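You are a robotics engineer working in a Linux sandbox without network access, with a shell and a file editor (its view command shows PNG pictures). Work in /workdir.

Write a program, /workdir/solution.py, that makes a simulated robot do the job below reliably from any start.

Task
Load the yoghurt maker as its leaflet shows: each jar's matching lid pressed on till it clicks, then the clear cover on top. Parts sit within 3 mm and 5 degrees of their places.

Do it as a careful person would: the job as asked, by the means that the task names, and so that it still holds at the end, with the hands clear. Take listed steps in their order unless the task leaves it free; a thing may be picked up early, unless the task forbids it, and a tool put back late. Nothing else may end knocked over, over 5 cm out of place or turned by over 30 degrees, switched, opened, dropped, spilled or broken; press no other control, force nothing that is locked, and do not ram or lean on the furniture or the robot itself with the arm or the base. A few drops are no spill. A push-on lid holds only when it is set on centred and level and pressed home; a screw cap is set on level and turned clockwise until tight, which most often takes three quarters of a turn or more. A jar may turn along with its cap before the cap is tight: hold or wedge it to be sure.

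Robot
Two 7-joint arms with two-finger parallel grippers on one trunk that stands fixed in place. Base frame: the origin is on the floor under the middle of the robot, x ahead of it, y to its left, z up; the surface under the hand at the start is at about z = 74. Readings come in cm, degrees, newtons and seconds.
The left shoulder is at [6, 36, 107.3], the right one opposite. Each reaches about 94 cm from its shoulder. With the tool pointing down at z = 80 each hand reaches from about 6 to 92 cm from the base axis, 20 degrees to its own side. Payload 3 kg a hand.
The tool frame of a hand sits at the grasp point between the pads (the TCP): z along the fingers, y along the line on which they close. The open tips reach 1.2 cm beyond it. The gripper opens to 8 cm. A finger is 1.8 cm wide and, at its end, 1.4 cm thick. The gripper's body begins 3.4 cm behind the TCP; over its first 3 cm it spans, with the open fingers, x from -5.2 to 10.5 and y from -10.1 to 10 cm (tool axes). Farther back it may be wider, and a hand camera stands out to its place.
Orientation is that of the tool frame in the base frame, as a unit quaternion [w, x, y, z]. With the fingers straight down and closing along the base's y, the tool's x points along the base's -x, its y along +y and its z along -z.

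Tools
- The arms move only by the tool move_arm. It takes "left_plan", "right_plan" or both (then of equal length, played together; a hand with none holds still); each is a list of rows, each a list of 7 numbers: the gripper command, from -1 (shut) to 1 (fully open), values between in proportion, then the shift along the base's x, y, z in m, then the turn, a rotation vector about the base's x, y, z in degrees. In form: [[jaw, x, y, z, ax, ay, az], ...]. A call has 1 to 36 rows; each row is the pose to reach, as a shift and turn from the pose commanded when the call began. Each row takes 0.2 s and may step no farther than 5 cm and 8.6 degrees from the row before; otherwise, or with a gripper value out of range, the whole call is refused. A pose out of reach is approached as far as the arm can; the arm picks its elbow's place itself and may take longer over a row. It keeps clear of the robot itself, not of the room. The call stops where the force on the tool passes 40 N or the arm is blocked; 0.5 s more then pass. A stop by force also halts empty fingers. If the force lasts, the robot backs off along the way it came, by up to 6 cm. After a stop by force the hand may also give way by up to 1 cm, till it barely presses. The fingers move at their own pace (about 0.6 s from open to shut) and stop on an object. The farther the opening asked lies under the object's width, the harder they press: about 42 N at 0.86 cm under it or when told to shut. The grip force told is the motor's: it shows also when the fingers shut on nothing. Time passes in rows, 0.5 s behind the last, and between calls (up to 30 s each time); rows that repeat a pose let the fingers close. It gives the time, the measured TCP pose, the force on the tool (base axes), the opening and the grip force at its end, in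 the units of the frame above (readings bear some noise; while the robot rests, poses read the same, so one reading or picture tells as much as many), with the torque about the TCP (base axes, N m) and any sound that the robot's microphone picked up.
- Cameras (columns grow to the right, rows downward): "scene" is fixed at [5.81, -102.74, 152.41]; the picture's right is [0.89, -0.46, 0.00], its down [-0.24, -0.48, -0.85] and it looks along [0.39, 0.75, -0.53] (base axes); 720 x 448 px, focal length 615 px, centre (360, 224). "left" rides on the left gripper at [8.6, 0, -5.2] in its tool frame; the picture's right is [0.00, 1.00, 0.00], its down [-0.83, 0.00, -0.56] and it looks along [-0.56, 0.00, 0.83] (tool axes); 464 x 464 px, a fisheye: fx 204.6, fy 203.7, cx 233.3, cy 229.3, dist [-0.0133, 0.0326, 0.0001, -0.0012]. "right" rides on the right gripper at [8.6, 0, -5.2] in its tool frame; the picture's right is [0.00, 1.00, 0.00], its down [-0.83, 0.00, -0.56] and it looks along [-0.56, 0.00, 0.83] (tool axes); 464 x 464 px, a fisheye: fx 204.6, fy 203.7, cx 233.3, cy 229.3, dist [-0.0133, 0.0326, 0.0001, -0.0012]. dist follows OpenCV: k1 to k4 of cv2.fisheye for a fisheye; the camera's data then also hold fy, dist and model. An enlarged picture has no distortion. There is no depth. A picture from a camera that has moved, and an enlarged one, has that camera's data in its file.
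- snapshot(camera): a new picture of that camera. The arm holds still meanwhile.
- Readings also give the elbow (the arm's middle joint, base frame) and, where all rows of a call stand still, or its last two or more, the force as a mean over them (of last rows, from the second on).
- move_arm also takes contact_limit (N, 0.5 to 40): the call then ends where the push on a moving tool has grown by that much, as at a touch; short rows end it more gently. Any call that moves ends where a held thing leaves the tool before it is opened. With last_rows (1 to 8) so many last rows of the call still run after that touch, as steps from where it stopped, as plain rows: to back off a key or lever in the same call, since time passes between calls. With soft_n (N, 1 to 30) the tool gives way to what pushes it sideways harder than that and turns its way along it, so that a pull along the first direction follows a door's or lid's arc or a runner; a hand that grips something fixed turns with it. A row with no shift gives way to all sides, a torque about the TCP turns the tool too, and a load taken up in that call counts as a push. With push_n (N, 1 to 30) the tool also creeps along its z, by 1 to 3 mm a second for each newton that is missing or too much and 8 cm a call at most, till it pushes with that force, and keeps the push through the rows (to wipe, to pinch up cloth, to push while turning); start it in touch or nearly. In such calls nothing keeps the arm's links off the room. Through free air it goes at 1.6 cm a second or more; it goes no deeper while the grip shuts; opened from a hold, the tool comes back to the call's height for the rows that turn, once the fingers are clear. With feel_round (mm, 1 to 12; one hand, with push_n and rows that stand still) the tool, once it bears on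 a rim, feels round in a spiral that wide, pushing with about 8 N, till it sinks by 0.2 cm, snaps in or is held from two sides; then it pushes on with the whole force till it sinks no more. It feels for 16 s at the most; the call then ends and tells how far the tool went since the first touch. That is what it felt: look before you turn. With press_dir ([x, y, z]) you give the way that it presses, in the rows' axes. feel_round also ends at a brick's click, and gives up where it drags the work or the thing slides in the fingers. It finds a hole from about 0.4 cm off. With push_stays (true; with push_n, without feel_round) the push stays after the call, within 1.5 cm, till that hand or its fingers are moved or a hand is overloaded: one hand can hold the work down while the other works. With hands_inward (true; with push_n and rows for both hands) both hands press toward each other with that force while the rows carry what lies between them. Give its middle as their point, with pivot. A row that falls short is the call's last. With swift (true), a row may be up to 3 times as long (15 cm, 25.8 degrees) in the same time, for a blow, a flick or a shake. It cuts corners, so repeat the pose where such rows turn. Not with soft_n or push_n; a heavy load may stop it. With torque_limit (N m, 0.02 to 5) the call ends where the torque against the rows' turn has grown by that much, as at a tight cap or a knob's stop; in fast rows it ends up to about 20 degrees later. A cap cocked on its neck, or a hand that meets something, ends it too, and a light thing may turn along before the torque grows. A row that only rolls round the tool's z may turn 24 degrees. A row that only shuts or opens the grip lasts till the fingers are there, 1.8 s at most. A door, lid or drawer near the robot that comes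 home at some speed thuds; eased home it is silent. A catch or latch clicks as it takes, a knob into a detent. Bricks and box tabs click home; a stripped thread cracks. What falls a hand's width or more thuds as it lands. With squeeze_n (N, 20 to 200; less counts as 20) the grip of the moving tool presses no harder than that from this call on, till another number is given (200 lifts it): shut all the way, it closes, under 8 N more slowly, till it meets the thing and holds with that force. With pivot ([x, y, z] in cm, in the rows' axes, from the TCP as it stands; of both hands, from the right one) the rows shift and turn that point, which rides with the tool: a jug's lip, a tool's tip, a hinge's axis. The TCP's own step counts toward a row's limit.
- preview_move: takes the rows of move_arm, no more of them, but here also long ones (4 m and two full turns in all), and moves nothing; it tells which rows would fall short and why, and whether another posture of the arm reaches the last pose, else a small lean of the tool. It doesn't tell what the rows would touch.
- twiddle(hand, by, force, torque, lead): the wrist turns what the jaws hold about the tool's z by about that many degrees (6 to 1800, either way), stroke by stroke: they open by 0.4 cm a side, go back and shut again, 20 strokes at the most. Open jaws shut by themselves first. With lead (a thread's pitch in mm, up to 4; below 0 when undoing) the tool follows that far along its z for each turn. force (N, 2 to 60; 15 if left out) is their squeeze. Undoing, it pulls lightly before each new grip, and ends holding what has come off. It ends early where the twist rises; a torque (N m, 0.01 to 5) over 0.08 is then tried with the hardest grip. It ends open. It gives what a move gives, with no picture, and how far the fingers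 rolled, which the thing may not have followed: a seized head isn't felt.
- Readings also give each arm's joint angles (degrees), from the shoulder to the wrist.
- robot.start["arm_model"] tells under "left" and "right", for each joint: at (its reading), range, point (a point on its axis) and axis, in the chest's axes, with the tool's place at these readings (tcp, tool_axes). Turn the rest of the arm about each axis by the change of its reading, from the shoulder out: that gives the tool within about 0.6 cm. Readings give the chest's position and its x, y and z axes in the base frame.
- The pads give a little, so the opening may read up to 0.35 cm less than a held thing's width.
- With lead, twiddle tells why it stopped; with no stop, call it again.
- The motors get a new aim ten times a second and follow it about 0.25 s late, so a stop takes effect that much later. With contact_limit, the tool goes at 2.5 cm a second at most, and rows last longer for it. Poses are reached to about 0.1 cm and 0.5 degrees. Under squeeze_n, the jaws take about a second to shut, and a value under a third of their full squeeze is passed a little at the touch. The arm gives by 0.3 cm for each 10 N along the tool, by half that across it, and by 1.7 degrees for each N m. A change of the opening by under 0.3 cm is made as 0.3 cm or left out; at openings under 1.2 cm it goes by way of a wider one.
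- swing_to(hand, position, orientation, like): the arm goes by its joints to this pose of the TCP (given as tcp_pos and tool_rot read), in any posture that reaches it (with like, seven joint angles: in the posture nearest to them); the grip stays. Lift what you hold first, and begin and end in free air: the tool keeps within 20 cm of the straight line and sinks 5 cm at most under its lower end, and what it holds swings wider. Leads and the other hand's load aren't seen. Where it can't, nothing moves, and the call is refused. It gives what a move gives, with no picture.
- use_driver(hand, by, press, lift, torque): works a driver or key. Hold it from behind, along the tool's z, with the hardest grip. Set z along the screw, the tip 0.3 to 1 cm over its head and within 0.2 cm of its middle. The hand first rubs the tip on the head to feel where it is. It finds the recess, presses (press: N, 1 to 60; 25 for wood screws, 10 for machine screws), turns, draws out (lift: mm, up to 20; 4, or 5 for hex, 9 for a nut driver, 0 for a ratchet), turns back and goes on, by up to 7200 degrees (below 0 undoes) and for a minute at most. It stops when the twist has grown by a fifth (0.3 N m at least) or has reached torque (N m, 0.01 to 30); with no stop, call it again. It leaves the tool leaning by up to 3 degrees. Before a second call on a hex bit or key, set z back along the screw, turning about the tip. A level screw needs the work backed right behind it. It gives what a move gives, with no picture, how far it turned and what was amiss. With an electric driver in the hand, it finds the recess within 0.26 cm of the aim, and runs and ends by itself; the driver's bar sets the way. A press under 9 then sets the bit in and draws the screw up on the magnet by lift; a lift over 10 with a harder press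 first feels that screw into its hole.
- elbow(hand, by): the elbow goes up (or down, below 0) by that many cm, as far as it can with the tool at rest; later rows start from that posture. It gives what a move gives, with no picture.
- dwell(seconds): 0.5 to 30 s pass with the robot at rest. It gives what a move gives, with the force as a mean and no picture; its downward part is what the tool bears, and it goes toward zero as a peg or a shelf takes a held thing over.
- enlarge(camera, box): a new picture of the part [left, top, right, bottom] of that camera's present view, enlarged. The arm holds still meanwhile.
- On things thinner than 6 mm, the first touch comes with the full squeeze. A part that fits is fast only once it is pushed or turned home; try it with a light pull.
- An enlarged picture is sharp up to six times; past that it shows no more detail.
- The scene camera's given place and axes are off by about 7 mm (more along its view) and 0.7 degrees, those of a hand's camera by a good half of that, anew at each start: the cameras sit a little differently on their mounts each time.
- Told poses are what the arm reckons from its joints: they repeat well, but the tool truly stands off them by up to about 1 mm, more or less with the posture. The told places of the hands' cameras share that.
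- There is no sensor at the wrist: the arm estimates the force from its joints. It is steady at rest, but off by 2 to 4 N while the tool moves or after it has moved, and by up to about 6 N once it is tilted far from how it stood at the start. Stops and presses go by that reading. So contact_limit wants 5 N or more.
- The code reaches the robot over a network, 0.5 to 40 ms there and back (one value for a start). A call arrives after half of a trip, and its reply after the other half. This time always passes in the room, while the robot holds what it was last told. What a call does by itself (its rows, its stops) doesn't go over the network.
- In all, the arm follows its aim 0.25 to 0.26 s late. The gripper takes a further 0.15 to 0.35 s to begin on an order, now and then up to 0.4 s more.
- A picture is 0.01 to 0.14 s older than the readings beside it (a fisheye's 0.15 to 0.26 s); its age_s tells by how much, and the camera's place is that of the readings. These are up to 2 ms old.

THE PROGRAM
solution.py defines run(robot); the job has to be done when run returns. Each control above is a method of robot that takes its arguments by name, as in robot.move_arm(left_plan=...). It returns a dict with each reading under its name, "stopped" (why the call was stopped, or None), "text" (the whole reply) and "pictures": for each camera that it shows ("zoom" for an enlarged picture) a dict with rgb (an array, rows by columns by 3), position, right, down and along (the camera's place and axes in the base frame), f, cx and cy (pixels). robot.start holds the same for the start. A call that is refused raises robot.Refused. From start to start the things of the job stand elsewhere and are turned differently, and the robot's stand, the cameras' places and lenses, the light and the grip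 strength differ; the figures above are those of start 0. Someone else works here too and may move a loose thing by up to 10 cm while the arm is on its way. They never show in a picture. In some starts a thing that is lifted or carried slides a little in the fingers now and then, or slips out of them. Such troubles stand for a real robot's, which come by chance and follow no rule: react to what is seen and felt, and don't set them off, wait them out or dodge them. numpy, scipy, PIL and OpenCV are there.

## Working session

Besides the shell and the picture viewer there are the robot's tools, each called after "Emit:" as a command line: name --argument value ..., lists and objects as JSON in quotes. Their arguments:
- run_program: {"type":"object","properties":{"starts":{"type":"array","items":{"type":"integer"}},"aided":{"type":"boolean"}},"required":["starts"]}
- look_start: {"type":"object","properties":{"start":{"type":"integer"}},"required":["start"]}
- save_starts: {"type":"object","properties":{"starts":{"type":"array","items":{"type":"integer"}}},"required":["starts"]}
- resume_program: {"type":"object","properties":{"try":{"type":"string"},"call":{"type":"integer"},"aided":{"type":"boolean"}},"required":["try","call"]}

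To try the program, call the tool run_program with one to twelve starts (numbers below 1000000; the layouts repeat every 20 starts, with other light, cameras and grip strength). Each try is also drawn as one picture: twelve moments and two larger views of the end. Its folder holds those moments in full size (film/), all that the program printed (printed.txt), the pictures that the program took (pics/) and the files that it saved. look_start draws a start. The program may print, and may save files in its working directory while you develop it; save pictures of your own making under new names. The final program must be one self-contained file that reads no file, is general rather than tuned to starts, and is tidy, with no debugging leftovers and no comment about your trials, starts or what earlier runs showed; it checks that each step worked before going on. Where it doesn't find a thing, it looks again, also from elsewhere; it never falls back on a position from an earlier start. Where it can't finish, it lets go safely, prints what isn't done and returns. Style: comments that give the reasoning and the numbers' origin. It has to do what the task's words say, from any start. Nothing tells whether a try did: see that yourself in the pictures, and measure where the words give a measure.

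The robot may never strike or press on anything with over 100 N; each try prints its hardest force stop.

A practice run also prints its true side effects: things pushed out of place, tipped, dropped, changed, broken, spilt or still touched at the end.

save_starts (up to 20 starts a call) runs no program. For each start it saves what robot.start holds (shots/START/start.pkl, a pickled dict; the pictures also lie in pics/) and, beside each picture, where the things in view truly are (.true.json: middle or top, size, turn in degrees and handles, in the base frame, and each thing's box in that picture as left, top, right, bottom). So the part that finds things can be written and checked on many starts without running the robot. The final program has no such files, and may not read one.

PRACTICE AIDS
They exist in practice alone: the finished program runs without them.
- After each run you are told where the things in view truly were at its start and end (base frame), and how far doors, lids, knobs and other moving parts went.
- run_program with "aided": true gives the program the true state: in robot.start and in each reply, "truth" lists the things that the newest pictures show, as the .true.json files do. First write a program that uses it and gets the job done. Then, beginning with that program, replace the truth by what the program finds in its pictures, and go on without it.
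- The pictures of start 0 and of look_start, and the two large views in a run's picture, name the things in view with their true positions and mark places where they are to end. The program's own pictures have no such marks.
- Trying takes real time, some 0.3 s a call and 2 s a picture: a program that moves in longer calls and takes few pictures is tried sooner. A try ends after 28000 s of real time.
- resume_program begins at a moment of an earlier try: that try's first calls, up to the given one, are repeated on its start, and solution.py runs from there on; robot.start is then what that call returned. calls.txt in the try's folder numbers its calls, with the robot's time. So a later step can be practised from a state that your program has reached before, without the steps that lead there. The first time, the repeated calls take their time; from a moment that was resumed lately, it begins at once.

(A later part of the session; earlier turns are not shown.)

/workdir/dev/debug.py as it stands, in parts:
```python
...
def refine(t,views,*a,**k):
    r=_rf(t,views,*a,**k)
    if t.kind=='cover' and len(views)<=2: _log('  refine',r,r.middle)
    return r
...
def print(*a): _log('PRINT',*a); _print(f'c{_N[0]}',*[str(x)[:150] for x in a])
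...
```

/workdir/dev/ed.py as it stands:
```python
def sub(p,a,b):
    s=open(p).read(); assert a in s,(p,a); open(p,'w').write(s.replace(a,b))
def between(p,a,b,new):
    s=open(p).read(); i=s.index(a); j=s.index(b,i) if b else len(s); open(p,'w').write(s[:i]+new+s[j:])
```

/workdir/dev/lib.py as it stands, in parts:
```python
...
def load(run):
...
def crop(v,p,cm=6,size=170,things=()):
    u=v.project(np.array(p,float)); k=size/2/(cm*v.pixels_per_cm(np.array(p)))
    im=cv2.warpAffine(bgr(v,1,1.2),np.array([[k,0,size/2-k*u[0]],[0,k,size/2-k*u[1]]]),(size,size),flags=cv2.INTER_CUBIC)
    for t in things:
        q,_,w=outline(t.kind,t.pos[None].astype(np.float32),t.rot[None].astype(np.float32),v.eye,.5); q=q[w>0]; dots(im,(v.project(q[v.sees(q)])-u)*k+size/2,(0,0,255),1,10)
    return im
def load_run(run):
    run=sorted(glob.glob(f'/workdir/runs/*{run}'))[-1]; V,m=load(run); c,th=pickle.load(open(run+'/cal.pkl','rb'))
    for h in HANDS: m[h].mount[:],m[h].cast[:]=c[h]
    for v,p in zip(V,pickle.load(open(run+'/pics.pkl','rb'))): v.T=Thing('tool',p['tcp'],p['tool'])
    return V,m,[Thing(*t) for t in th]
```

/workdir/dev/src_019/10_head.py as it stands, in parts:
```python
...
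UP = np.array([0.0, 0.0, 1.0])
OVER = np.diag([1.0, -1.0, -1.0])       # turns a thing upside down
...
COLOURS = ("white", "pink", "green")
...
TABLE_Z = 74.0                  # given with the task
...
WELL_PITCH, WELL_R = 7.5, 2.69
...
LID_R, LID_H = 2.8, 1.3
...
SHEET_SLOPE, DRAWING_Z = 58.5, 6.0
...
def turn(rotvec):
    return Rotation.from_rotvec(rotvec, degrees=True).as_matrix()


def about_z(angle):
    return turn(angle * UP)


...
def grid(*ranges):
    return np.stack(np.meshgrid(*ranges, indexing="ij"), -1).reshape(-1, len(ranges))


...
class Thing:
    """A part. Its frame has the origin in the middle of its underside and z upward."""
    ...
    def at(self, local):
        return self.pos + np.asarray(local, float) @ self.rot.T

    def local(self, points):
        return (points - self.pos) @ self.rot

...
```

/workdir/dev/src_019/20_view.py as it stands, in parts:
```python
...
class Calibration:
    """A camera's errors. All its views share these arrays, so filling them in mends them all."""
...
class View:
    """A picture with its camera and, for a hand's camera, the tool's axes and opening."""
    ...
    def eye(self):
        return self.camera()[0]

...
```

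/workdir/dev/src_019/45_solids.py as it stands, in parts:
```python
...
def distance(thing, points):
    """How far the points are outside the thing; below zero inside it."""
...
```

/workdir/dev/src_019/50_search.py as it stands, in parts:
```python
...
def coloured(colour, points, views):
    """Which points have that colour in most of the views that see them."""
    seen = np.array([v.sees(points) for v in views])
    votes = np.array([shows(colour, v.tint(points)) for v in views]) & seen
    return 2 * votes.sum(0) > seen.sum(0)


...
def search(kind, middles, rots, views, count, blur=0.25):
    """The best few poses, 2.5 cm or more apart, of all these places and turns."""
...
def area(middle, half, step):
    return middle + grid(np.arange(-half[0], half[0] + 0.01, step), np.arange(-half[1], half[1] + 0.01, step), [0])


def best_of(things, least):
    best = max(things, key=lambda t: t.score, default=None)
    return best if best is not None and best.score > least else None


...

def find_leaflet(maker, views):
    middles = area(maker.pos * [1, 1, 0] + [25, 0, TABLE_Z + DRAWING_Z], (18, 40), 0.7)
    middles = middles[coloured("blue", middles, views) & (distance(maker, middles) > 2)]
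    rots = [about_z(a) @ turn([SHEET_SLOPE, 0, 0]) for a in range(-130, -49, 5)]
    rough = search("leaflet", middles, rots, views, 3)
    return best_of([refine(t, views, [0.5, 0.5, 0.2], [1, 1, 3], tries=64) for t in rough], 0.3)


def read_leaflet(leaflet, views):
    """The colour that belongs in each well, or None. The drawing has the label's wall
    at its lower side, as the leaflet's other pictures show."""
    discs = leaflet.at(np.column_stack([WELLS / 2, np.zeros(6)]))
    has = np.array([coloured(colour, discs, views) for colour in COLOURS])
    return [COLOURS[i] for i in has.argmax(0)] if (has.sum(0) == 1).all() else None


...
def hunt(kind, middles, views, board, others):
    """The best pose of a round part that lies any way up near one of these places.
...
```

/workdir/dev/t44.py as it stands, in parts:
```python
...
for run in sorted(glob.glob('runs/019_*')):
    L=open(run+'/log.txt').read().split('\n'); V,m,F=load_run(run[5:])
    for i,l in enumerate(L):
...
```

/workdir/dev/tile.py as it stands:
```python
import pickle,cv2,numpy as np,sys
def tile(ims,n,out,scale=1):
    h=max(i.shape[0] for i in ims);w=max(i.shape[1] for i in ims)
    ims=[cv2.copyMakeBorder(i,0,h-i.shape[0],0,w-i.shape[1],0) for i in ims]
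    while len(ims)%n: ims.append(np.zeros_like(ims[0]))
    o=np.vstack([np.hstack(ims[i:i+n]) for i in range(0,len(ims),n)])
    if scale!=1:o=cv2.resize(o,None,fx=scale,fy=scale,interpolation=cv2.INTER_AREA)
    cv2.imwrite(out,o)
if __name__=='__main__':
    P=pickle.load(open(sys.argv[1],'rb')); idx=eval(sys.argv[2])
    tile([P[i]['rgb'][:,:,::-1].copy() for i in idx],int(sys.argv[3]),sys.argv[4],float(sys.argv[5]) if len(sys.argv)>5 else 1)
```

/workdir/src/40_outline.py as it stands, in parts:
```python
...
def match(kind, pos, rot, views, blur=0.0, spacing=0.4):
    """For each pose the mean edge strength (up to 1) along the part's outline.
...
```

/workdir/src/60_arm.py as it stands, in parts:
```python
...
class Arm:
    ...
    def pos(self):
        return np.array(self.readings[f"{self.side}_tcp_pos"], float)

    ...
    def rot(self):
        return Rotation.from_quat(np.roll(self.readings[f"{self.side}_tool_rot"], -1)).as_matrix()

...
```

```bash
cd /workdir && cat src/80_handle.py src/90_job.py
```

```text
# ---------------------------------------------------------------- handling one part

SEATING = 12.0      # enough to slide a part down a chamfer


def glance(arm, part, span=13):
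    """A picture of the part from where the hand is; the cover fills a whole one."""
    return [arm.look() if part.kind == "cover" else arm.look(part.middle, span)]


def views_of(arm, part, yaw):
    """Two pictures of the part, from 12 cm apart and 20 cm up; 25 cm to take in the cover."""
    height, views = max(TABLE_Z + BOARD + (25 if part.kind == "cover" else 20), part.middle[2] + 13), []
    for side in (-1, 1):
        eye, rot = part.middle * [1, 1, 0] + about_z(yaw) @ [-8, 6 * side, height], pointing(yaw)
        short = arm.posture(eye - rot @ CAMERA, rot)[1] - EASY_STRETCH
        arm.aim_camera(eye, yaw, np.clip(3 * short, 0, 20))     # leaning out by 3 degrees gains 1 cm of reach
        views += glance(arm, part, 18)
    return views


def look_closely(arm, part, yaw, board, others):
    """The part's pose, just before it is gripped."""
    views = views_of(arm, part, yaw)
    if not any(coloured(part.colour or "blue", part.middle[None], [view])[0] for view in views):
        raise Setback(f"the {part.name} isn't where it was")
    level = about_z(heading(part.rot[:, 0]))
    standing = fit_standing(replace(part, pos=on_ground(part.middle, board), rot=level), views, 0.25)
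    free = refine(part, views, 0.2, 3)
    if part.kind != "cover" and (standing.score < SURE or part.lean > 5):
        near = part.middle + grid(*[[-1.1, 0, 1.1]] * 3)
        free = best_of([free, replace(hunt(part.kind, near, views, board, others), colour=part.colour)], -1)
    # A free fit always gains a little, but is less sure than one that stands on the known level.
    seen = standing if standing.score > free.score - 0.08 else free
    if seen.score < SEEN:
        raise Setback(f"the {part.name} isn't where it was")
    return right_side_up(seen, views) if part.kind == "lid" else seen


class Hold:
    """A part in the fingers. `held` is its pose in the tool's frame."""

    def __init__(self, arm, part):
        self.arm, self.part, self.taken_at = arm, part, arm.tool
        held = arm.tool.inverse().carry(part)
        self.held = replace(held, pos=held.pos - held.middle * [0, 1, 0])       # the jaws centre it

    @property
    def now(self):
        return self.arm.tool.carry(self.held)

    def firm(self):
        return abs(self.arm.gap - WIDTH[self.part.kind] + 0.1) < 0.45           # the pads give a little

    def check(self):
        if not self.firm():
            raise Setback(f"the {self.part.name} isn't in the fingers")

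    def measure(self):
        """See how the part sits in the fingers; it may have slid or swivelled between the pads."""
        self.check()
        guess, tool, seen = self.now, self.arm.tool, None
        views = glance(self.arm, guess, 10)
        for doubt in (0.1, 0.3, 0.8):       # a large slide is believed only if it fits clearly better
            fit = refine(guess, views, [doubt, 0.12, doubt], [1.5, 15 * doubt, 1.5], tool.rot, rounds=14)
            if fit.score > (seen.score + 0.03 if seen else SEEN):
                seen = fit
            if fit.score > SURE and doubt > 0.1:
                break
        if seen is None:
            raise Setback(f"it doesn't show how the {self.part.name} sits in the fingers")
        self.held = tool.inverse().carry(seen)

    def tool_for(self, goal):
        """The tool's pose that brings the part to the goal, turning as little as it can."""
        axis, rot = self.now.axis, self.arm.rot
        if self.part.kind == "cover":
            rot = goal.rot @ self.held.rot.T
        elif angle_between(axis, goal.axis) > 1.5:      # less is within the fit's scatter
            rot = turn(unit(np.cross(axis, goal.axis)) * angle_between(axis, goal.axis)) @ rot
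        return goal.pos - rot @ self.held.pos, rot

    def lower(self, goal, above):
        """Let the part down from `above` its goal until it touches."""
        pos, rot = self.tool_for(goal)
        self.arm.move(raised(pos, self.part.kind), rot)
        self.arm.sink(pos + above * UP, rot)
        if not self.arm.creep(-(above + 1.5) * UP, 0.15, SEATING)["stopped"]:
            raise Setback(f"nothing bears the {self.part.name} where it should")
        self.check()

    def feel_in(self):
        """Search in a small spiral under a light push, for a part that has stopped on an edge."""
        self.arm.follow([(self.arm.pos, self.arm.rot)] * 2, push_n=9, feel_round=3, press_dir=[0, 0, -1])
        self.check()

    def is_down(self, goal, margin):
        """Whether the part is as low as its goal. If it seems not, it may only have slid down the pads."""
        if self.now.pos[2] > goal.pos[2] + margin:
            self.measure()
        return self.now.pos[2] <= goal.pos[2] + margin

    def put_back(self):
        pos = self.taken_at.pos
        with suppress(Setback):
            self.arm.move(raised(self.arm.pos, self.part.kind))
            self.arm.move(raised(pos, self.part.kind), self.taken_at.rot)
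        if self.firm():
            self.arm.creep((pos[2] - self.arm.pos[2] - 1.5) * UP, 0.3, TOUCH)

    def release(self):
        self.arm.set_jaw(opening_for(self.now))
        if self.now.lean > 40:      # it may roll; let it come to rest between the fingers
            self.arm.robot.dwell(seconds=3)
        self.arm.move(raised(self.arm.pos, self.part.kind))


def take(carry):
    """Come down round the part and grip it."""
    arm, part, (pos, rot) = carry.arm, carry.part, carry.pick
    arm.jaw = opening_for(part)
    arm.move(raised(pos, part.kind), rot)
    above = {"jar": 5.0, "lid": 2.5, "cover": 3.0}[part.kind]       # the fingertips are still over the part
    arm.sink(pos + above * UP, rot)
    # Someone else works here too, so make sure of the part before the fingers pass beside it.
    seen = fit_standing(part, glance(arm, part), 0.15)
    if seen.score < SEEN or np.linalg.norm(seen.pos - part.pos) > 0.45:
        raise Setback(f"the {part.name} isn't where it was")
    arm.creep(pos - arm.pos, 0.35, TOUCH)
    if arm.pos[2] > pos[2] + 0.4:
        raise Setback(f"the hand met something on its way down to the {part.name}")
    arm.set_jaw(0)
    return Hold(arm, part)


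def press(arm, lid):
    """Press the lid's middle with the shut fingertips. Returns whether it clicked."""
    pos, clicks = lid.at(LID_H * UP) - arm.rot @ fingertip(arm.rot), arm.clicks
    arm.set_jaw(0)
    for force in (28, 38):      # a click takes up to about 25 N
        arm.move(pos + 0.6 * UP)
        arm.creep(-3.0 * UP, 0.1, force)
        if arm.clicks > clicks:
            return True
    return False


# ---------------------------------------------------------------- the job

# Camera stations of the left hand (the right one mirrors them): the place from the
# maker's foot, yaw and tilt. Together they show all of the board from three sides.
OVERVIEW = [((-24, 22, 30), 20, -12), ((-12, 32, 33), 0, -12), ((-1, 24, 29), -40, -5),
            ((-11, 11, 33), 0, -12), ((-19, 2, 30), 0, 20)]
ELSEWHERE = [((-30, 6, 26), 0, -15), ((-20, 36, 24), -30, -10), ((-4, 34, 24), -20, 5), ((2, 10, 26), 20, 10)]
# Widely different yaws part a camera's own errors from the maker's place.
ROUND_MAKER = [((-6, 13, 25), -70, -10), ((-6, 0, 30), 0, -12), ((-9, -10, 27), 60, 0)]
PATIENCE = 13       # so many steps in a row may pass without one more part in its place


class Job:
    def __init__(self, robot):
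        self.robot = robot
        readings = dict(robot.start)
        self.arms = [Arm(robot, side, readings) for side in HANDS]
        self.maker = self.board = self.leaflet = None
        self.colours = None         # for each well, from the leaflet
        self.loose = []             # the parts that are not in their places
        self.placed = set()         # (kind, well); the cover counts as well 0's
        self.clicked = set()        # wells
        self.hold = None

    # ---- what belongs where

    def goal(self, kind, well):
        if kind == "cover":
            return Thing(kind, self.maker.at(DECK * UP), self.maker.rot)
        return Thing(kind, well_floor(self.maker, well) + (kind == "lid") * LID_SEAT * UP, np.eye(3),
                     self.colours[well])

    def open_places(self):
        """In the leaflet's order: all jars, all lids, the cover."""
        return [place for place in [*product(("jar", "lid"), range(6)), ("cover", 0)] if place not in self.placed]

    def load(self):
        return [self.goal(*place) for place in self.placed]

    def things(self, *but):
        return [t for t in [self.board, self.maker, self.leaflet] + self.load() + self.loose if t not in but]

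    def missing(self):
        wanted = Counter((kind, self.goal(kind, well).colour) for kind, well in self.open_places())
        return list((wanted - Counter((part.kind, part.colour) for part in self.loose)).elements())

    # ---- looking

    def use(self, arm):
        for other in self.arms:
            if other is not arm:
                other.park()

    def tour(self, stations, middle, span=None):
        views = []
        for arm in self.arms:
            self.use(arm)
            for (x, y, z), yaw, tilt in stations:
                arm.aim_camera(middle + [x, arm.sign * y, z], arm.sign * yaw, tilt)
                views.append(arm.look(middle + DECK * UP, span) if span else arm.look())
        return views

    def refit_maker(self, maker, views, **options):
        empty = [well for well in range(6) if ("jar", well) not in self.placed]
        parts = [t for t in self.load() + self.loose + ([self.hold.now] if self.hold else []) if t.kind != "cover"]
        return fit_maker(maker, views, empty, parts, **options)

    def get_bearings(self):
        """Find the maker, calibrate the hands' cameras on it, read the leaflet and find the parts."""
        first = [arm.first_view for arm in self.arms] + [View(self.robot.start["pictures"]["scene"], Calibration())]
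        rough, views = find_maker(first), []
        ahead = np.array([self.arms[0].shoulder[0] + 55, 0, TABLE_Z])       # the middle of the arms' reach
        for stations in (OVERVIEW, ELSEWHERE):
            views += self.tour(stations, rough.pos if rough else ahead)
            rough = find_maker(views)
            if rough is None:
                continue
            close = self.tour(ROUND_MAKER, rough.pos, 28)
            mounts = [arm.calibration.mount for arm in self.arms]
            maker = fit_maker(rough, views + close, mounts=mounts, reaches=FROM_AFAR)
            self.maker = face_label(maker, views + close) if maker.score > 0.4 else None
            if self.maker is None:
                continue
            learn_casts(self.maker, close)
            self.board, self.leaflet = find_board(self.maker, views), find_leaflet(self.maker, views)
            self.colours = self.board and self.leaflet and read_leaflet(self.leaflet, views)
            if self.colours:
                self.take_stock(views)
                return
        raise Setback("the yoghurt maker, its board or its leaflet isn't found")

    def in_place(self, place, views):
        """The jar or lid as it is seen in its place, or None."""
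        goal, least = self.goal(*place), SEEN
        seen = fit_standing(replace(self.goal("jar", place[1]), kind="seated jar"), views, 0.2)
        if goal.kind == "lid":      # an open jar looks a little like one, so it has to fit better
            least, seen = max(least, seen.score), fit_standing(goal, views, 0.2)
        return seen if seen.score > least and np.linalg.norm(seen.pos - goal.pos) < 0.6 else None

    def is_placed(self, place, views):
        """Whether the place holds its part: one that was put there, or one that fell home."""
        goal = self.goal(*place)
        top = goal.at((YOGHURT_H if goal.kind == "jar" else LID_H) * UP + grid([0, -1.4, 1.4], [0, -1.4, 1.4], [0]))
        if goal.kind == "jar" and place in self.placed:     # it may be hidden; it is gone only if the maker shows
            return np.mean([shows("blue", view.tint(top)) & view.sees(top) for view in views]) < 0.25
        if goal.kind == "lid" and place[1] in self.clicked:
            return True
        return self.in_place(place, views) and coloured(goal.colour, top, views)[0]

    def take_stock(self, views):
        """Find all loose parts anew; for what is missing, look from elsewhere too."""
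        self.loose = []
        for share in (CLEAR_SHARE, LEAST_SHARE):
            if share == LEAST_SHARE:
                views = views + self.tour(ELSEWHERE, self.maker.pos)
            if ("cover", "") in self.missing():
                self.loose += filter(None, [find_cover(self.maker, self.board, views)])
            wanted = [(kind, colour) for kind, colour in self.missing() if kind != "cover"]
            self.loose += find_parts(wanted, self.things(self.board), self.board, views, share)
            if not self.missing():
                break

    def survey(self):
        """After a surprise nothing is taken for granted, not even the maker's place."""
        views, rough, self.loose = self.tour(OVERVIEW, self.maker.pos), self.maker, []
        for _ in range(2):
            close = self.tour(ROUND_MAKER[1:], rough.pos, 30)
            maker = self.refit_maker(rough, close, reaches=FROM_AFAR)
            if maker.score > 0.4:
                break
            rough = find_maker(views) or rough
            if rough.rot[:, 0] @ self.maker.rot[:, 0] < 0:
                rough = replace(rough, rot=about_z(180) @ rough.rot)
        else:
            raise Setback("the yoghurt maker isn't found")
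        self.maker = maker
        self.placed = {place for place in product(("jar", "lid"), range(6)) if self.is_placed(place, close)}
        self.take_stock(views + close)

    # ---- moving parts

    def plan(self, part, place, arms):
        """The first carries toward the place, the best one first; `arms` are preferred."""
        others, goal = self.things(part), self.goal(*place)
        if any(distance(t, goal.middle) < JAR_R for t in self.loose if t is not part):
            return []
        carries = plan_carries(part, goal, [], self.arms, others)
        if part.kind == "cover":    # it fits either way round
            carries += plan_carries(part, replace(goal, rot=about_z(180) @ goal.rot), [], self.arms, others)
        elif not carries or carries[0].cost > REGRIP_COST:
            carries = plan_carries(part, goal, free_stops(part, self.board, others), self.arms, others)
        return sorted(carries, key=lambda c: c.cost + 3 * (c.arm not in arms))

    def confirmed(self, carries):
        """The first of the carries that the robot itself says it can make."""
        for carry in carries:
            self.use(carry.arm)
            if carry.arm.can_pass(carry.waypoints()):
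                return carry
        for carry in carries[:1]:
            carry.arm.mishaps += [Thing("tool", *carry.pick), Thing("tool", *carry.put)]
        raise Setback("no part that is due can be gripped and brought to its place")

    def choose(self):
        """The next part and its place. What fell on the maker comes first, and a lid that could roll
        away. Then the far wells do, as a hand that leans out to them needs the room over the near ones.
        A part that would be carried over others waits for them to go, and so does one that is hard to grip."""
        places, options = self.open_places(), []
        for place, part in product(places, self.loose):
            goal = self.goal(*place)
            if place[0] == places[0][0] and part.name == goal.name:
                track = np.linspace(part.middle, np.where(UP > 0, part.middle, goal.pos), 30)
                under = sum(distance(t, track).min() < JAR_R for t in self.loose if t is not part)
                urgent = aloft(part) or (part.kind == "lid" and abs(part.lean - 90) < 50)
                carries = self.plan(part, place, self.arms)
                if carries:
                    options.append((carries[0].cost + 4 * under - 1.5 * goal.pos[0] - 60 * urgent, place, carries))
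        if not options:
            raise Setback(f"no {places[0][0]} that is due was found where it can be gripped")
        _, place, carries = min(options, key=lambda option: option[0])
        return place, self.confirmed(carries)

    def aim(self, place, goal):
        """The goal as the carrying hand's own camera sees it, so that its errors cancel."""
        kind, well = place
        arm = self.hold.arm
        if kind == "lid":
            seen = self.in_place(("jar", well), [arm.look(goal.pos, 11)])
            shift = seen and seen.pos - well_floor(self.maker, well)
        else:
            views = [arm.look(goal.pos, 15) if kind == "jar" else arm.look()]
            seen = best_of([self.refit_maker(self.maker, views, reaches=NEARBY)], 0.25)
            shift = seen and seen.at(self.maker.local(goal.pos)) - goal.pos
        if not seen or np.linalg.norm(shift) > 0.6:
            raise Setback(f"the place for the {goal.name} isn't where it was")
        self.maker = replace(self.maker, pos=self.maker.pos + shift)
        return replace(goal, pos=goal.pos + shift)

    def seat(self, place, goal):
        """Set the held part into its place. It meets an edge, if any, this high over it:"""
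        edge = {"jar": DECK - WELL_FLOOR, "lid": JAR_H - LID_SEAT, "cover": MAKER_H - DECK}[goal.kind]
        hold = self.hold
        for attempt in range(3):
            hold.measure()
            goal = self.aim(place, goal)
            hold.lower(goal, edge + 0.9)
            if attempt and not hold.is_down(goal, 0.3 * edge):      # not at first, as it drags the maker
                hold.feel_in()
            if hold.is_down(goal, 0.3 * edge):
                return
            hold.arm.move(raised(hold.arm.pos, goal.kind))
        raise Setback(f"the {goal.name} doesn't go home")

    def let_go(self):
        hold, self.hold = self.hold, None
        hold.release()

    def bring(self):
        """Move one part: into its place, or to a stop on the way there."""
        place, carry = self.choose()
        part = look_closely(carry.arm, carry.part, yaw_of(carry.pick[1]), self.board,
                            self.things(self.board, carry.part))
        self.loose[self.loose.index(carry.part)] = part
        carries = self.plan(part, place, [carry.arm])
        if not carries:     # as it really lies, it has to wait for more room
            return
        carry = self.confirmed(carries)
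        arm, goal, clicks = carry.arm, carry.goal, carry.arm.clicks
        self.hold = take(carry)
        self.hold.check()
        self.loose.remove(part)
        for pose in carry.waypoints()[2:4]:
            arm.move(*pose)
        if np.linalg.norm(goal.pos - self.goal(*place).pos) > 1:
            self.hold.measure()
            self.hold.lower(goal, 1.5)
            self.let_go()
            self.loose.append(goal)
            return
        try:
            self.seat(place, goal)
        finally:
            if goal.kind == "lid" and arm.clicks > clicks:      # an easy lid clicks as it is set on
                self.clicked.add(place[1])
        self.let_go()
        if goal.kind == "cover":
            self.check_cover(arm)
        elif self.in_place(place, glance(arm, goal)):
            self.placed.add(place)
        else:
            raise Setback(f"the {goal.name} isn't seen in its place")

    def check_cover(self, arm):
        """Measure the cover against the maker. If one side rides on the rim, the knob stands
        0.35 cm too high; then the cover is loose again, to be set on anew."""
        views = views_of(arm, self.goal("cover", 0), yaw_of(arm.rot))
        self.maker = best_of([self.refit_maker(self.maker, views)], 0.25) or self.maker
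        goal = self.goal("cover", 0)
        seen = best_of([refine(goal, views, doubt, 10 * doubt, rounds=14) for doubt in (0.08, 0.2)], SEEN)
        if not seen:
            raise Setback("the cover isn't seen in its place")
        off = seen.middle - goal.middle
        if off[2] < 0.14 and np.linalg.norm(off) < 0.35 and seen.lean < 2:
            self.placed.add(("cover", 0))
        else:
            self.loose.append(seen)

    def press_home(self, well):
        """Press a lid till it clicks. One that won't is loose again, to be set on anew."""
        place, lid = ("lid", well), self.goal("lid", well)
        self.placed.remove(place)
        nearest = min(self.arms, key=lambda arm: np.linalg.norm(arm.pos - lid.pos))
        carry = self.confirmed(self.plan(lid, place, [nearest]))
        carry.arm.move(*carry.waypoints()[0])
        lid = self.in_place(place, glance(carry.arm, lid))
        if not lid:
            raise Setback(f"the {carry.part.name} isn't seen in its place")
        if press(carry.arm, lid):
            self.placed.add(place)
            self.clicked.add(well)
        else:
            self.loose.append(lid)
        carry.arm.move(*carry.waypoints()[0])

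    def make_safe(self):
        """Put back what is still held, and lift both hands clear."""
        if self.hold is not None:
            if self.hold.firm():
                self.hold.put_back()
            self.let_go()
        for arm in self.arms:
            if arm.pos[2] < CARRY_Z["cover"] - 0.5:
                arm.move(raised(arm.pos, "cover"))

    def work(self):
        surprised, most, patience = False, 0, PATIENCE
        while ("cover", 0) not in self.placed and patience:
            unclicked = [well for kind, well in self.placed if kind == "lid" and well not in self.clicked]
            try:
                if surprised or not self.colours:
                    self.make_safe()
                    self.survey() if self.colours else self.get_bearings()
                    surprised = False
                elif unclicked:
                    self.press_home(unclicked[0])
                else:
                    self.bring()
            except (Setback, self.robot.Refused) as why:
                print(f"Looking again: {why}")
                surprised = True
                for arm in self.arms:       # so that the next attempt takes another grip
                    arm.mishaps.append(arm.tool)
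            patience = PATIENCE if len(self.placed) > most else patience - 1
            most = max(most, len(self.placed))

    def report(self):
        if not self.colours:
            return "Nothing is done: the yoghurt maker, its board or its leaflet wasn't found."
        undone = [f"the {self.goal(*place).name} isn't in its place" for place in self.open_places()]
        undone += [f"a {self.colours[well]} lid hasn't clicked" for kind, well in self.placed
                   if kind == "lid" and well not in self.clicked]
        return "Not done: " + "; ".join(undone) if undone else "Done: six jars, six clicked lids and the cover."


def run(robot):
    job = Job(robot)
    job.work()
    with suppress(Setback, robot.Refused):
        job.make_safe()
        job.use(None)
    print(job.report())
```

```bash
cd /workdir && cat dev/lib.py dev/debug.py dev/build.sh dev/ed.py dev/t47.py; ls runs | tr '\n' ' '; df -h . | tail -1
```

```text
import glob,pickle,time,sys,json,os
sys.path.insert(0,'/workdir/dev')
for _f in sorted(glob.glob('/workdir/src/*.py')): exec(compile(open(_f).read(),_f,'exec'))
from tile import tile
np.set_printoptions(precision=2,suppress=True,linewidth=170)
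def load(run):
    P=pickle.load(open(run+'/pics.pkl','rb')); m={k:Calibration() for k in('left','right','scene')}; V=[]
    for p in P:
        if 'state' in p:
            st=p['state']; d={h:np.linalg.norm(p['position']-st[h+'_tcp_pos']) for h in HANDS}; h=min(d,key=d.get)
            if d[h]>15: v=View(p,m['scene']); h='scene'
            else:
                q=st[h+'_tool_rot']; v=View(p,m[h],Rotation.from_quat([*q[1:],q[0]]).as_matrix(),st[h+'_finger_gap']); v.tcp=np.array(st[h+'_tcp_pos'])
        else:
            h=p['hand']
            if 'jpg' in p['pic']: p['pic']['rgb']=cv2.imdecode(p['pic']['jpg'],1)[...,::-1]
            v=View(p['pic'],m[h],p['tool'],p['gap'])
        v.hand=h; v.tag=p['tag']; V.append(v)
    return V,m
def dots(im,uv,col,s=1,r=12):
    for u in uv.reshape(-1,2):
        if np.all(np.abs(u)<5000): cv2.circle(im,(int(round((u[0]*s+(s-1)/2)*16)),int(round((u[1]*s+(s-1)/2)*16))),r,col,-1,cv2.LINE_AA,4)
def bgr(v,s=1,g=1): return cv2.resize(np.clip(v.rgb[:,:,::-1]*g,0,255).astype(np.uint8),None,fx=s,fy=s)
def truth(s):
    T={}
    for f in glob.glob(f'/workdir/shots/{s%20}/pics/*.true.json'):
        for t in json.load(open(f))['things']:
            if 'centre' in t: T[(t['name'],tuple(t['centre']))]=t
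    return list(T.values())
def overlay(v,things,s=1,g=1.3,col=(0,0,255)):
    im=bgr(v,s,g)
    for t in things:
        if t.kind=='maker': dots(im,v.project(t.at(maker_outline(t.local(v.eye),range(6))[0])),col,s); continue
        p,_,w=outline(t.kind,t.pos[None].astype(np.float32),t.rot[None].astype(np.float32),v.eye,0.3 if not v.fisheye else .6)
        p=p[w>0]; dots(im,v.project(p[v.sees(p)]),col,s)
    return im
def load_cal(s):
    C=pickle.load(open('dev/cal2.pkl','rb'))
    run=f'runs/009_start{s}' if s<20 else 'runs/010_start27'
    V,m=load(run)
    for h in HANDS: m[h].mount[:],m[h].cast[:]=C[s][0][h]
    return V,[v for v in V if v.tag in('sv','wide')],[Thing(*t) for t in C[s][1]],truth(s)
def tname(T,j):
    d,t=min(((np.linalg.norm(np.array(t['centre'])-j.middle),t['name']) for t in T))
    return (t[0]+('L' if 'lid' in t else 'J')+f'{d:.1f}') if d<4 and 'jar' in t else '--'
def crop(v,p,cm=6,size=170,things=()):
    u=v.project(np.array(p,float)); k=size/2/(cm*v.pixels_per_cm(np.array(p)))
    im=cv2.warpAffine(bgr(v,1,1.2),np.array([[k,0,size/2-k*u[0]],[0,k,size/2-k*u[1]]]),(size,size),flags=cv2.INTER_CUBIC)
    for t in things:
        q,_,w=outline(t.kind,t.pos[None].astype(np.float32),t.rot[None].astype(np.float32),v.eye,.5); q=q[w>0]; dots(im,(v.project(q[v.sees(q)])-u)*k+size/2,(0,0,255),1,10)
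    return im
def load_run(run):
    run=sorted(glob.glob(f'/workdir/runs/*{run}'))[-1]; V,m=load(run); c,th=pickle.load(open(run+'/cal.pkl','rb'))
    for h in HANDS: m[h].mount[:],m[h].cast[:]=c[h]
    for v,p in zip(V,pickle.load(open(run+'/pics.pkl','rb'))): v.T=Thing('tool',p['tcp'],p['tool'])
    return V,m,[Thing(*t) for t in th]


# ======================= development logging (not part of the final program)
import pickle as _pk, time as _tm, traceback as _tb
np.set_printoptions(precision=2, suppress=True, linewidth=200)
_P=[]; _L=[]; _N=[0]; _S={}
def _f(x):
    if isinstance(x,Thing): return f"<{x.name} {x.pos} lean {x.lean:.1f} yaw {heading(x.rot[:,0]):.1f} s{x.score:.2f}>"
    if isinstance(x,Carry):
        e=lambda r:(Rotation.from_matrix(r@DOWN).as_euler('ZYX',degrees=True)*[1,-1,1]).round()
        return f"<carry {x.arm.side} {x.part.name} {x.pick[0]} {e(x.pick[1])} -> {x.put[0]} {e(x.put[1])} c{x.cost:.1f}>"
    if isinstance(x,Hold): return f"<hold {_f(x.held)} gap {x.arm.gap} F{x.arm.readings[x.arm.side+'_gripper_force']}>"
    if isinstance(x,(list,tuple)): return '['+', '.join(_f(y) for y in x if not isinstance(y,View))+']'
    if isinstance(x,float): return f'{x:.2f}'
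    return str(x)
def _log(*a): _L.append(f"c{_N[0]} p{len(_P)} t{_S.get('t',0):.0f} "+' '.join(_f(x) for x in a))
def _spy(owner,name,extra=None):
    fn=owner[name] if isinstance(owner,dict) else getattr(owner,name)
    def w(*a,**k):
        r=fn(*a,**k); _log(name,r,*(extra(*a,**k) if extra else ())); return r
    owner.__setitem__(name,w) if isinstance(owner,dict) else setattr(owner,name,w)
_g=globals()
for _n in ('look_closely','take','press','fit_maker','find_board','find_leaflet','read_leaflet','hunt','find_cover'):
    if _n in _g: _spy(_g,_n)
for _n in ('confirmed','aim'): _spy(Job,_n)
_spy(Job,'take_stock',lambda s,*a:[s.loose,'missing',s.missing()])
_spy(Hold,'measure',lambda s:[s.held,s.now,s.arm.gap])
_ut=Arm.untwist
def _unt(s):
    q,p=s.readings[s.side+'_joint angles'],s.pos; _ut(s)
    if abs(q[2])>15 and abs(q[1])>8: _log('  untwist',s.side,np.round(q),np.round(s.readings[s.side+'_joint angles']),s.pos-p)
Arm.untwist=_unt
for _n in('lower','feel_in'): _spy(Hold,_n,lambda s,*a,**k:[s.now,s.arm.pos,s.arm.gap])
_fs=fit_standing
def fit_standing(t,views,sh):
    r=_fs(t,views,sh)
    if len(views)<=2: _log('  standing',r)
    return r
_rf=refine
def refine(t,views,*a,**k):
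    r=_rf(t,views,*a,**k)
    if t.kind=='cover' and len(views)<=2: _log('  refine',r,r.middle)
    return r
_look=Arm.look
def _lk(s,*a,**k):
    v=_look(s,*a,**k); p={k:x for k,x in v.pic.items() if k!='rgb'}
    p['jpg']=cv2.imencode('.jpg',v.pic['rgb'][...,::-1],[cv2.IMWRITE_JPEG_QUALITY,96,cv2.IMWRITE_JPEG_SAMPLING_FACTOR,cv2.IMWRITE_JPEG_SAMPLING_FACTOR_444])[1]
    _P.append(dict(pic=p,tool=v.tool,gap=v.gap,hand=s.side,tag=f'c{_N[0]}',tcp=s.pos)); return v
Arm.look=_lk
_print=print
def print(*a): _log('PRINT',*a); _print(f'c{_N[0]}',*[str(x)[:150] for x in a])
class _Robot:
    def __init__(s,r): s._r=r; s.start=r.start; s.Refused=r.Refused
    def __getattr__(s,n):
        def call(**k):
            r=getattr(s._r,n)(**k); _N[0]+=1; _S['t']=r.get('time_s',_S.get('t',0)); _S['elbow']=max(_S.get('elbow',0),r.get('left_elbow',[0,0])[1])
            if r.get('left_elbow',[0,0])[1]>42.5 and n!='preview_move' and ('left_plan' in k or k.get('hand')=='left'): _log('  elbow',n,r['left_elbow'],np.round(r['left_joint angles']),np.round(r['left_tcp_pos']))
            if r.get('stopped') or 'heard' in r['text'] or 'feel_round' in k or 'short' in r['text']:
                _log('  reply',n,(r.get('stopped') or '')[:90],[x[:200] for x in r['text'].split('\n') if any(w in x for w in('heard','felt','feel','short','first touch'))])
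            for t in r.get('truth') or []:
                key=(t['name'],tuple(t.get('centre',())),t.get('tilt'))
                if key not in _S and any(w in t['name'] for w in('jar','cover','yoghurt maker')): _S[key]=1; _log('  TRUTH',t['name'],t.get('centre'),t.get('yaw'),t.get('tilt'))
            return r
        return call
_run=run; _ji=Job.__init__
def _jinit(s,r): _ji(s,r); _S['job']=s
Job.__init__=_jinit
def run(robot):
    try: _run(_Robot(robot))
    except Exception: _log(_tb.format_exc()); _print(_tb.format_exc()[-700:])
    finally:
        j=_S['job']; _log('cpu',_tm.process_time(),'elbow',_S['elbow'])
        open('log.txt','w').write('\n'.join(_L)+'\n'); _pk.dump(_P[:280],open('pics.pkl','wb'))
        _pk.dump(({a.side:(a.calibration.mount,a.calibration.cast) for a in j.arms},[(t.kind,t.pos,t.rot) for t in(j.maker,j.board,j.leaflet) if t]),open('cal.pkl','wb'))
#!/bin/sh
# usage: dev/build.sh [final]   (default: with logging wrapper; extra python lines may follow in $EXTRA)
cd /workdir
if [ "$1" = final ]; then cat src/*.py > solution.py; else cat src/*.py dev/debug.py > solution.py; echo "$EXTRA" >> solution.py; fi
python3 -B -c "import solution" && wc -l solution.py
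def sub(p,a,b):
    s=open(p).read(); assert a in s,(p,a); open(p,'w').write(s.replace(a,b))
def between(p,a,b,new):
    s=open(p).read(); i=s.index(a); j=s.index(b,i) if b else len(s); open(p,'w').write(s[:i]+new+s[j:])
from lib import *
ims=[]
for run in ('020_start219','020_start203'):
    V,m,F=load_run(run); lf=F[2]
    vs=[v for v in V[:10] if v.sees(lf.pos[None])[0]]
    ims+=([crop(v,lf.pos,12,300,[lf]) for v in vs]+[np.zeros((300,300,3),np.uint8)]*10)[:10]
tile(ims,5,'dev/a.png')
002_start3 003_start4 004_start16 005_start4 006_start4 007_start4 008_start4 009_start10 009_start12 009_start18 009_start2 009_start3 009_start7 010_start27 011_start14 012_start14 013_start14 014_start14 014_start3 014_start4 015_start11 015_start12 015_start2 015_start3 015_start4 015_start7 016_start0 016_start10 016_start12 016_start15 016_start16 016_start17 016_start18 016_start19 016_start3 016_start6 016_start7 016_start8 017_start21 017_start22 017_start24 017_start25 017_start26 017_start29 017_start31 017_start33 017_start34 017_start35 018_start41 018_start42 018_start44 018_start45 018_start46 018_start49 018_start51 018_start53 018_start54 018_start55 019_start101 019_start102 019_start103 019_start104 019_start105 019_start107 019_start109 019_start111 019_start112 019_start113 019_start114 019_start118 020_start200 020_start203 020_start204 020_start206 020_start208 020_start209 020_start210 020_start212 020_start215 020_start216 020_start217 020_start219 /dev/vda        252G  5.4G   76G   7% /
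```

```bash
cd /workdir && cat > dev/e1.py <<'EOF'
from ed import *
between('src/50_search.py','def find_leaflet','def read_leaflet','''def find_leaflet(maker, views):
    """Look behind the maker, round whatever is blue. The true pose scores 0.7 or more,
    one that is a column of jars off about 0.4."""
    middles = area(maker.pos * [1, 1, 0] + [25, 0, TABLE_Z + DRAWING_Z], (18, 40), 0.7)
    middles = middles[distance(maker, middles) > 2]
    blue = middles[coloured("blue", middles, views)]
    middles = middles[(np.linalg.norm(middles[:, None] - blue, axis=-1) < WELL_PITCH / 2 + 1).any(1)]
    rots = [about_z(a) @ turn([SHEET_SLOPE, 0, 0]) for a in range(-130, -49, 5)]
    rough = search("leaflet", middles, rots, views, 4)
    return best_of([refine(t, views, [0.5, 0.5, 0.2], [1, 1, 3], tries=64) for t in rough], 0.52)


''')
sub('src/50_search.py','''    return [COLOURS[i] for i in has.argmax(0)] if (has.sum(0) == 1).all() else None
''','''    return [COLOURS[i] for i in has.argmax(0)] if (has.sum(0) == 1).all() and (has.sum(1) == 2).all() else None
''')
EOF
PYTHONPATH=dev python3 dev/e1.py
cat > dev/t48.py <<'EOF'
from lib import *
runs=[r for r in sorted(glob.glob('runs/0*')) if r[5:8]>='016'][int(sys.argv[1])::2]
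for run in runs:
    try: V,m,F=load_run(run[5:])
    except Exception as e: print(run,'skip',e); continue
    t=time.time(); lf=find_leaflet(F[0],V[:10]); c=lf and read_leaflet(lf,V[:10])
    print(run[5:],f'{time.time()-t:.1f}s',lf and (round(lf.score,2),(lf.pos-F[2].pos).round(1)),c and ''.join(x[0] for x in c),flush=True)
EOF
(timeout 550 python3 dev/t48.py 0 > dev/o0.txt 2>&1 &) ; timeout 550 python3 dev/t48.py 1 > dev/o1.txt 2>&1; sleep 15; cat dev/o0.txt dev/o1.txt
```

```text
016_start0 4.6s (0.83, array([ 0., -0., -0.])) wwppgg
016_start12 4.3s (0.84, array([-0.,  0.,  0.])) wwppgg
016_start16 4.4s (0.82, array([-0.,  0.,  0.])) wwppgg
016_start18 5.2s (0.84, array([-0.,  0.,  0.])) wwppgg
016_start3 4.9s (0.77, array([ 0., -0., -0.])) wwppgg
016_start7 4.3s (0.83, array([-0.,  0., -0.])) wwppgg
017_start21 4.3s (0.81, array([0., 0., 0.])) wwppgg
017_start24 4.5s (0.81, array([ 0., -0., -0.])) wwppgg
017_start26 4.9s (0.81, array([ 0. , -0.1, -0.1])) wwppgg
017_start31 4.5s (0.82, array([ 0., -0., -0.])) wwppgg
017_start34 5.5s (0.81, array([ 0., -0., -0.])) wwppgg
018_start41 5.3s (0.81, array([0., 0., 0.])) wwppgg
018_start44 4.7s (0.74, array([-0.,  0., -0.])) wwppgg
018_start46 5.4s (0.84, array([0., 0., 0.])) wwppgg
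018_start51 4.8s (0.77, array([-0.,  0., -0.])) wwppgg
018_start54 5.0s (0.81, array([0., 0., 0.])) wwppgg
019_start101 5.1s (0.82, array([ 0., -0., -0.])) wwppgg
019_start103 4.6s (0.79, array([ 0., -0., -0.])) wwppgg
019_start105 4.9s (0.79, array([-0.,  0.,  0.])) wwppgg
019_start109 4.3s (0.77, array([-0., -0.,  0.])) wwppgg
019_start112 5.0s (0.83, array([-0., -0.,  0.])) wwppgg
019_start114 4.6s (0.74, array([-0.,  0.,  0.])) wwppgg
020_start200 4.5s (0.78, array([ 0.2, -0.2, -0.1])) wwppgg
020_start204 4.5s (0.79, array([0., 0., 0.])) wwppgg
020_start208 5.5s (0.8, array([ 0., -0.,  0.])) wwppgg
020_start210 4.9s (0.76, array([-0., -0.,  0.])) wwppgg
020_start215 4.9s (0.83, array([-0.,  0., -0.])) wwppgg
020_start217 4.9s (0.74, array([-0.,  0.,  0.])) wwppgg
016_start10 4.5s (0.82, array([-0.,  0.,  0.])) wwppgg
016_start15 4.4s (0.84, array([-0.,  0.,  0.])) wwppgg
016_start17 4.8s (0.79, array([-0.,  0.,  0.])) wwppgg
016_start19 4.3s (0.78, array([0.7, 3.6, 0. ])) wwppgg
016_start6 5.0s (0.86, array([ 0.1, -0.1, -0.1])) wwppgg
016_start8 4.8s (0.81, array([ 0.,  0., -0.])) wwppgg
017_start22 6.0s (0.8, array([-0.,  0.,  0.])) wwppgg
017_start25 5.0s (0.81, array([-0.,  0., -0.])) wwppgg
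017_start29 4.3s (0.84, array([0., 0., 0.])) wwppgg
017_start33 5.0s (0.78, array([ 0.,  0., -0.])) wwppgg
017_start35 4.7s (0.81, array([-0.,  0.,  0.])) wwppgg
018_start42 6.5s (0.82, array([-0., -0.,  0.])) wwppgg
018_start45 4.4s (0.78, array([ 0. , -0. , -0.1])) wwppgg
018_start49 5.3s (0.83, array([-0., -0., -0.])) wwppgg
018_start53 5.5s (0.82, array([-0.,  0., -0.])) wwppgg
018_start55 4.8s (0.8, array([-0.,  0., -0.])) wwppgg
019_start102 6.0s (0.8, array([-0.,  0.,  0.])) wwppgg
019_start104 4.5s (0.82, array([-0., -0.,  0.])) wwppgg
019_start107 4.3s (0.84, array([-0.,  0., -0.])) wwppgg
019_start111 4.3s (0.82, array([-0., -0.,  0.])) wwppgg
019_start113 5.3s (0.78, array([ 0., -0.,  0.])) wwppgg
019_start118 4.9s (0.78, array([-0.,  0.,  0.])) wwppgg
020_start203 5.1s (0.75, array([ 0.8, -3.6, -0. ])) wwppgg
020_start206 5.4s (0.85, array([0., 0., 0.])) wwppgg
020_start209 5.2s (0.81, array([ 0., -0., -0.])) wwppgg
020_start212 4.7s (0.8, array([0., 0., 0.])) wwppgg
020_start216 4.6s (0.82, array([-0.,  0., -0.])) wwppgg
020_start219 4.5s (0.82, array([ 0.8,  3.5, -0. ])) wwppgg
```

```bash
cd /workdir && grep -H "look_closely <.* lid" runs/01[6-9]*/log.txt runs/02*/log.txt | awk '{for(i=1;i<=NF;i++) if($i=="lean" && $(i+1)>4) print}' | sed 's#runs/##; s#/log.txt##' | cut -c1-140; grep -h "look_closely <.* lid" runs/01[6-9]*/log.txt runs/02*/log.txt | wc -l; cat dev/drops.py
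```

```text
016_start10:c374 p89 t506 look_closely <green lid [ 53.46 -38.9   74.98] lean 21.9 yaw -54.4 s0.73>
016_start12:c456 p110 t616 look_closely <green lid [ 38.37 -35.3   74.9 ] lean 22.5 yaw -173.6 s0.73>
016_start16:c373 p89 t493 look_closely <green lid [ 28.83 -33.41  74.8 ] lean 17.5 yaw -57.3 s0.66>
016_start17:c379 p92 t500 look_closely <green lid [ 65.8  -21.51  74.99] lean 22.0 yaw -115.5 s0.73>
016_start19:c368 p88 t474 look_closely <green lid [ 35.33 -25.92  74.8 ] lean 18.3 yaw -172.2 s0.73>
016_start3:c393 p93 t530 look_closely <green lid [ 49.42 -36.76  74.96] lean 19.6 yaw 175.1 s0.69>
016_start3:c473 p112 t638 look_closely <green lid [ 49.44 -36.86  74.84] lean 19.2 yaw -87.4 s0.77>
018_start41:c588 p141 t896 look_closely <white lid [66.83  1.64 81.86] lean 73.6 yaw 109.8 s0.54>
018_start41:c755 p178 t1159 look_closely <pink lid [56.75 -3.86 76.66] lean 178.6 yaw 52.8 s0.68>
018_start41:c815 p189 t1259 look_closely <pink lid [50.47 21.08 77.95] lean 89.6 yaw 19.9 s0.73>
018_start46:c957 p214 t1467 look_closely <green lid [ 66.47 -27.47  76.5 ] lean 180.0 yaw -103.3 s0.61>
018_start46:c983 p218 t1514 look_closely <green lid [59.77  0.72 77.89] lean 89.5 yaw 15.7 s0.79>
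018_start49:c640 p150 t896 look_closely <pink lid [47.57 -5.35 76.5 ] lean 180.0 yaw 0.0 s0.56>
018_start49:c801 p182 t1136 look_closely <pink lid [48.52 20.75 77.92] lean 89.5 yaw 95.5 s0.75>
018_start49:c993 p228 t1364 look_closely <pink lid [47.39 20.71 77.87] lean 90.0 yaw 89.6 s0.72>
018_start49:c1131 p264 t1584 look_closely <pink lid [47.47 20.6  77.94] lean 90.6 yaw -91.5 s0.72>
018_start53:c485 p112 t741 look_closely <green lid [37.63  2.02 76.5 ] lean 180.0 yaw 69.0 s0.62>
018_start53:c559 p130 t846 look_closely <green lid [37.34  6.49 76.5 ] lean 180.0 yaw 57.6 s0.64>
018_start54:c660 p156 t931 look_closely <white lid [43.43 -6.3  76.65] lean 178.7 yaw 0.2 s0.76>
018_start54:c777 p180 t1107 look_closely <white lid [45.03 31.69 78.04] lean 89.8 yaw 178.6 s0.79>
018_start55:c793 p191 t1131 look_closely <white lid [ 64.59 -12.32  76.67] lean 176.9 yaw -4.9 s0.69>
018_start55:c882 p215 t1259 look_closely <white lid [ 64.59 -12.33  76.69] lean 176.6 yaw -7.5 s0.70>
018_start55:c972 p239 t1387 look_closely <white lid [ 64.61 -12.31  76.69] lean 177.6 yaw -4.7 s0.70>
019_start103:c305 p73 t470 look_closely <green lid [ 49.44 -36.93  74.86] lean 19.2 yaw -0.5 s0.76>
019_start112:c478 p110 t724 look_closely <green lid [ 38.36 -35.25  75.03] lean 19.0 yaw -65.4 s0.73>
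020_start210:c449 p106 t651 look_closely <green lid [ 53.58 -38.93  74.97] lean 21.9 yaw -48.6 s0.72>
020_start212:c410 p93 t596 look_closely <green lid [ 38.4  -35.22  74.92] lean 22.1 yaw -55.3 s0.69>
020_start216:c393 p89 t550 look_closely <green lid [ 28.8  -33.43  74.84] lean 17.7 yaw -74.6 s0.75>
020_start217:c405 p96 t557 look_closely <green lid [ 65.8  -21.96  76.15] lean 157.9 yaw -79.0 s0.68>
020_start217:c434 p100 t602 look_closely <green lid [ 59.14 -14.69  77.68] lean 93.0 yaw -80.4 s0.64>
020_start217:c572 p136 t824 look_closely <green lid [ 59.23 -13.37  77.85] lean 89.4 yaw -1.1 s0.70>
309
# ---- injected drops (development only)
_D=dict(rows=None,n=0,P=dict(jar=.3,lid=.3,cover=.5),MAX=5,lo=3,hi=24)
_tk=take
def take(c):
    h=_tk(c); r=_D.setdefault('rng',np.random.default_rng(int(c.arm.first_view.rgb.sum())%100000))
    _D['rows']=int(r.integers(_D['lo'],_D['hi'])) if r.random()<_D['P'][c.part.kind] and _D['n']<_D['MAX'] and not _D.get('last') else None
    _D['last']=False
    return h
_fl=Arm.follow
def _follow(s,poses,**o):
    if _D['rows'] is None or o or _S['job'].hold is None or s.jaw>0: 
        if o: _D['rows']=None
        return _fl(s,poses,**o)
    k=_D['rows']
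    if k>=len(poses): _D['rows']-=len(poses); return _fl(s,poses)
    _D.update(rows=None,n=_D['n']+1,last=True); org=s.pos,s.rot; key=s.side+'_plan'
    a=s.rows(poses[:k],org)[key]; s.jaw=8.0; b=s.rows((poses+poses[-1:]*3)[k:k+3],org)[key]
    s.readings.update(s.robot.move_arm(**{key:a+b})); s.set_jaw(0); s.look()
    raise Setback('DROP '+_S['job'].hold.part.name)
Arm.follow=_follow
_D.update(P=dict(jar=.25,lid=.4,cover=.6),MAX=4,lo=6,hi=15)
_gb=Job.get_bearings
def _gb2(s):
    _gb(s)
    if not _D.get('FLIP'): return
    r=np.random.default_rng(int(s.arms[0].first_view.rgb.sum())%100000)
    if r.random()>_D['FLIP']: return
    cs=[]
    for part in [t for t in s.loose if t.kind=='lid' and t.colour==COLOURS[int(s.maker.pos[0]*10)%3]]:
        spot=free_stops(part,s.board,s.things(part))[0].pos
        for yaw in range(0,360,45):
            rot=about_z(yaw)@turn([0,110,0]); cs+=plan_carries(part,replace(part,rot=rot,pos=spot+5.5*UP),[],s.arms,s.things(part))[:3]
    c=s.confirmed(sorted(cs,key=lambda c:c.cost)); h=_tk(c)
    for p in c.waypoints()[2:]: c.arm.move(*p)
    h.release(); raise Setback('DROP flip')
Job.get_bearings=_gb2
```

```bash
cd /workdir && cat > dev/t49.py <<'EOF'
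from lib import *
import re
D=[]
for run in [r for r in sorted(glob.glob('runs/0*')) if r[5:8]>='016']:
    V,m,F=load_run(run[5:]); n=0
    for l in open(run+'/log.txt'):
        g=re.match(r'c\d+ p(\d+) t\d+ look_closely <(\w+) lid \[(.*?)\] lean ([\d.]+)',l)
        if not g: continue
        p=int(g[1]); pos=np.array(g[3].split(),float); lean=float(g[4])
        if p>len(V): continue
        vs=V[p-2:p]
        if lean<4: t=Thing('lid',pos,np.eye(3),g[2])
        elif lean==180: t=Thing('lid',pos,OVER,g[2])
        else:
            t=replace(hunt('lid',pos+grid(*[[-1.1,0,1.1]]*3),vs,F[1],[F[2]]),colour=g[2])
            o=replace(t,pos=t.at(LID_H*UP),rot=t.rot@OVER)
            if np.linalg.norm(o.pos-pos)<np.linalg.norm(t.pos-pos): t=o
        for v in vs: v._fields={}
        D.append(dict(run=run[5:],p=p,t=(t.kind,t.pos,t.rot,t.colour),vs=[({k:x for k,x in v.pic.items() if k!='rgb'},v.mount.copy(),v.cast.copy(),v.tool,v.gap) for v in vs]))
pickle.dump(D,open('dev/lids.pkl','wb')); print(len(D))
EOF
timeout 550 python3 dev/t49.py
cat > dev/lidlib.py <<'EOF'
from lib import *
D=pickle.load(open('dev/lids.pkl','rb'))
def get(d):
    vs=[]
    for pic,mount,cast,tool,gap in d['vs']:
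        c=Calibration(); c.mount[:]=mount; c.cast[:]=cast
        vs.append(View(dict(pic,rgb=cv2.imdecode(pic['jpg'],1)[...,::-1]),c,tool,gap))
    t=Thing(*d['t'])
    if (d['run'],d['p'])==('020_start217',96): t=flip(t)
    return t,vs
def flip(t): return replace(t,pos=t.at(LID_H*UP),rot=t.rot@OVER)
EOF
cat > dev/t50.py <<'EOF'
from lidlib import *
ims=[]
for d in D:
    if Thing(*d['t']).lean<4: continue
    t,vs=get(d)
    for v in vs:
        im=crop(v,t.middle,3.8,150); under=t.local(v.eye)[2]<0
        h=t if under else flip(t)
        s=match('mouth',h.pos[None],h.rot[None],[v],0.04)[0]
        cv2.putText(im,f"{d['run'][9:]} {t.lean:.0f} {'M' if under else 'T'} {s:.2f}",(2,12),0,.4,(0,0,0),1); ims.append(im)
tile(ims,10,'dev/a.png')
EOF
python3 dev/t50.py
```

```text
309
```

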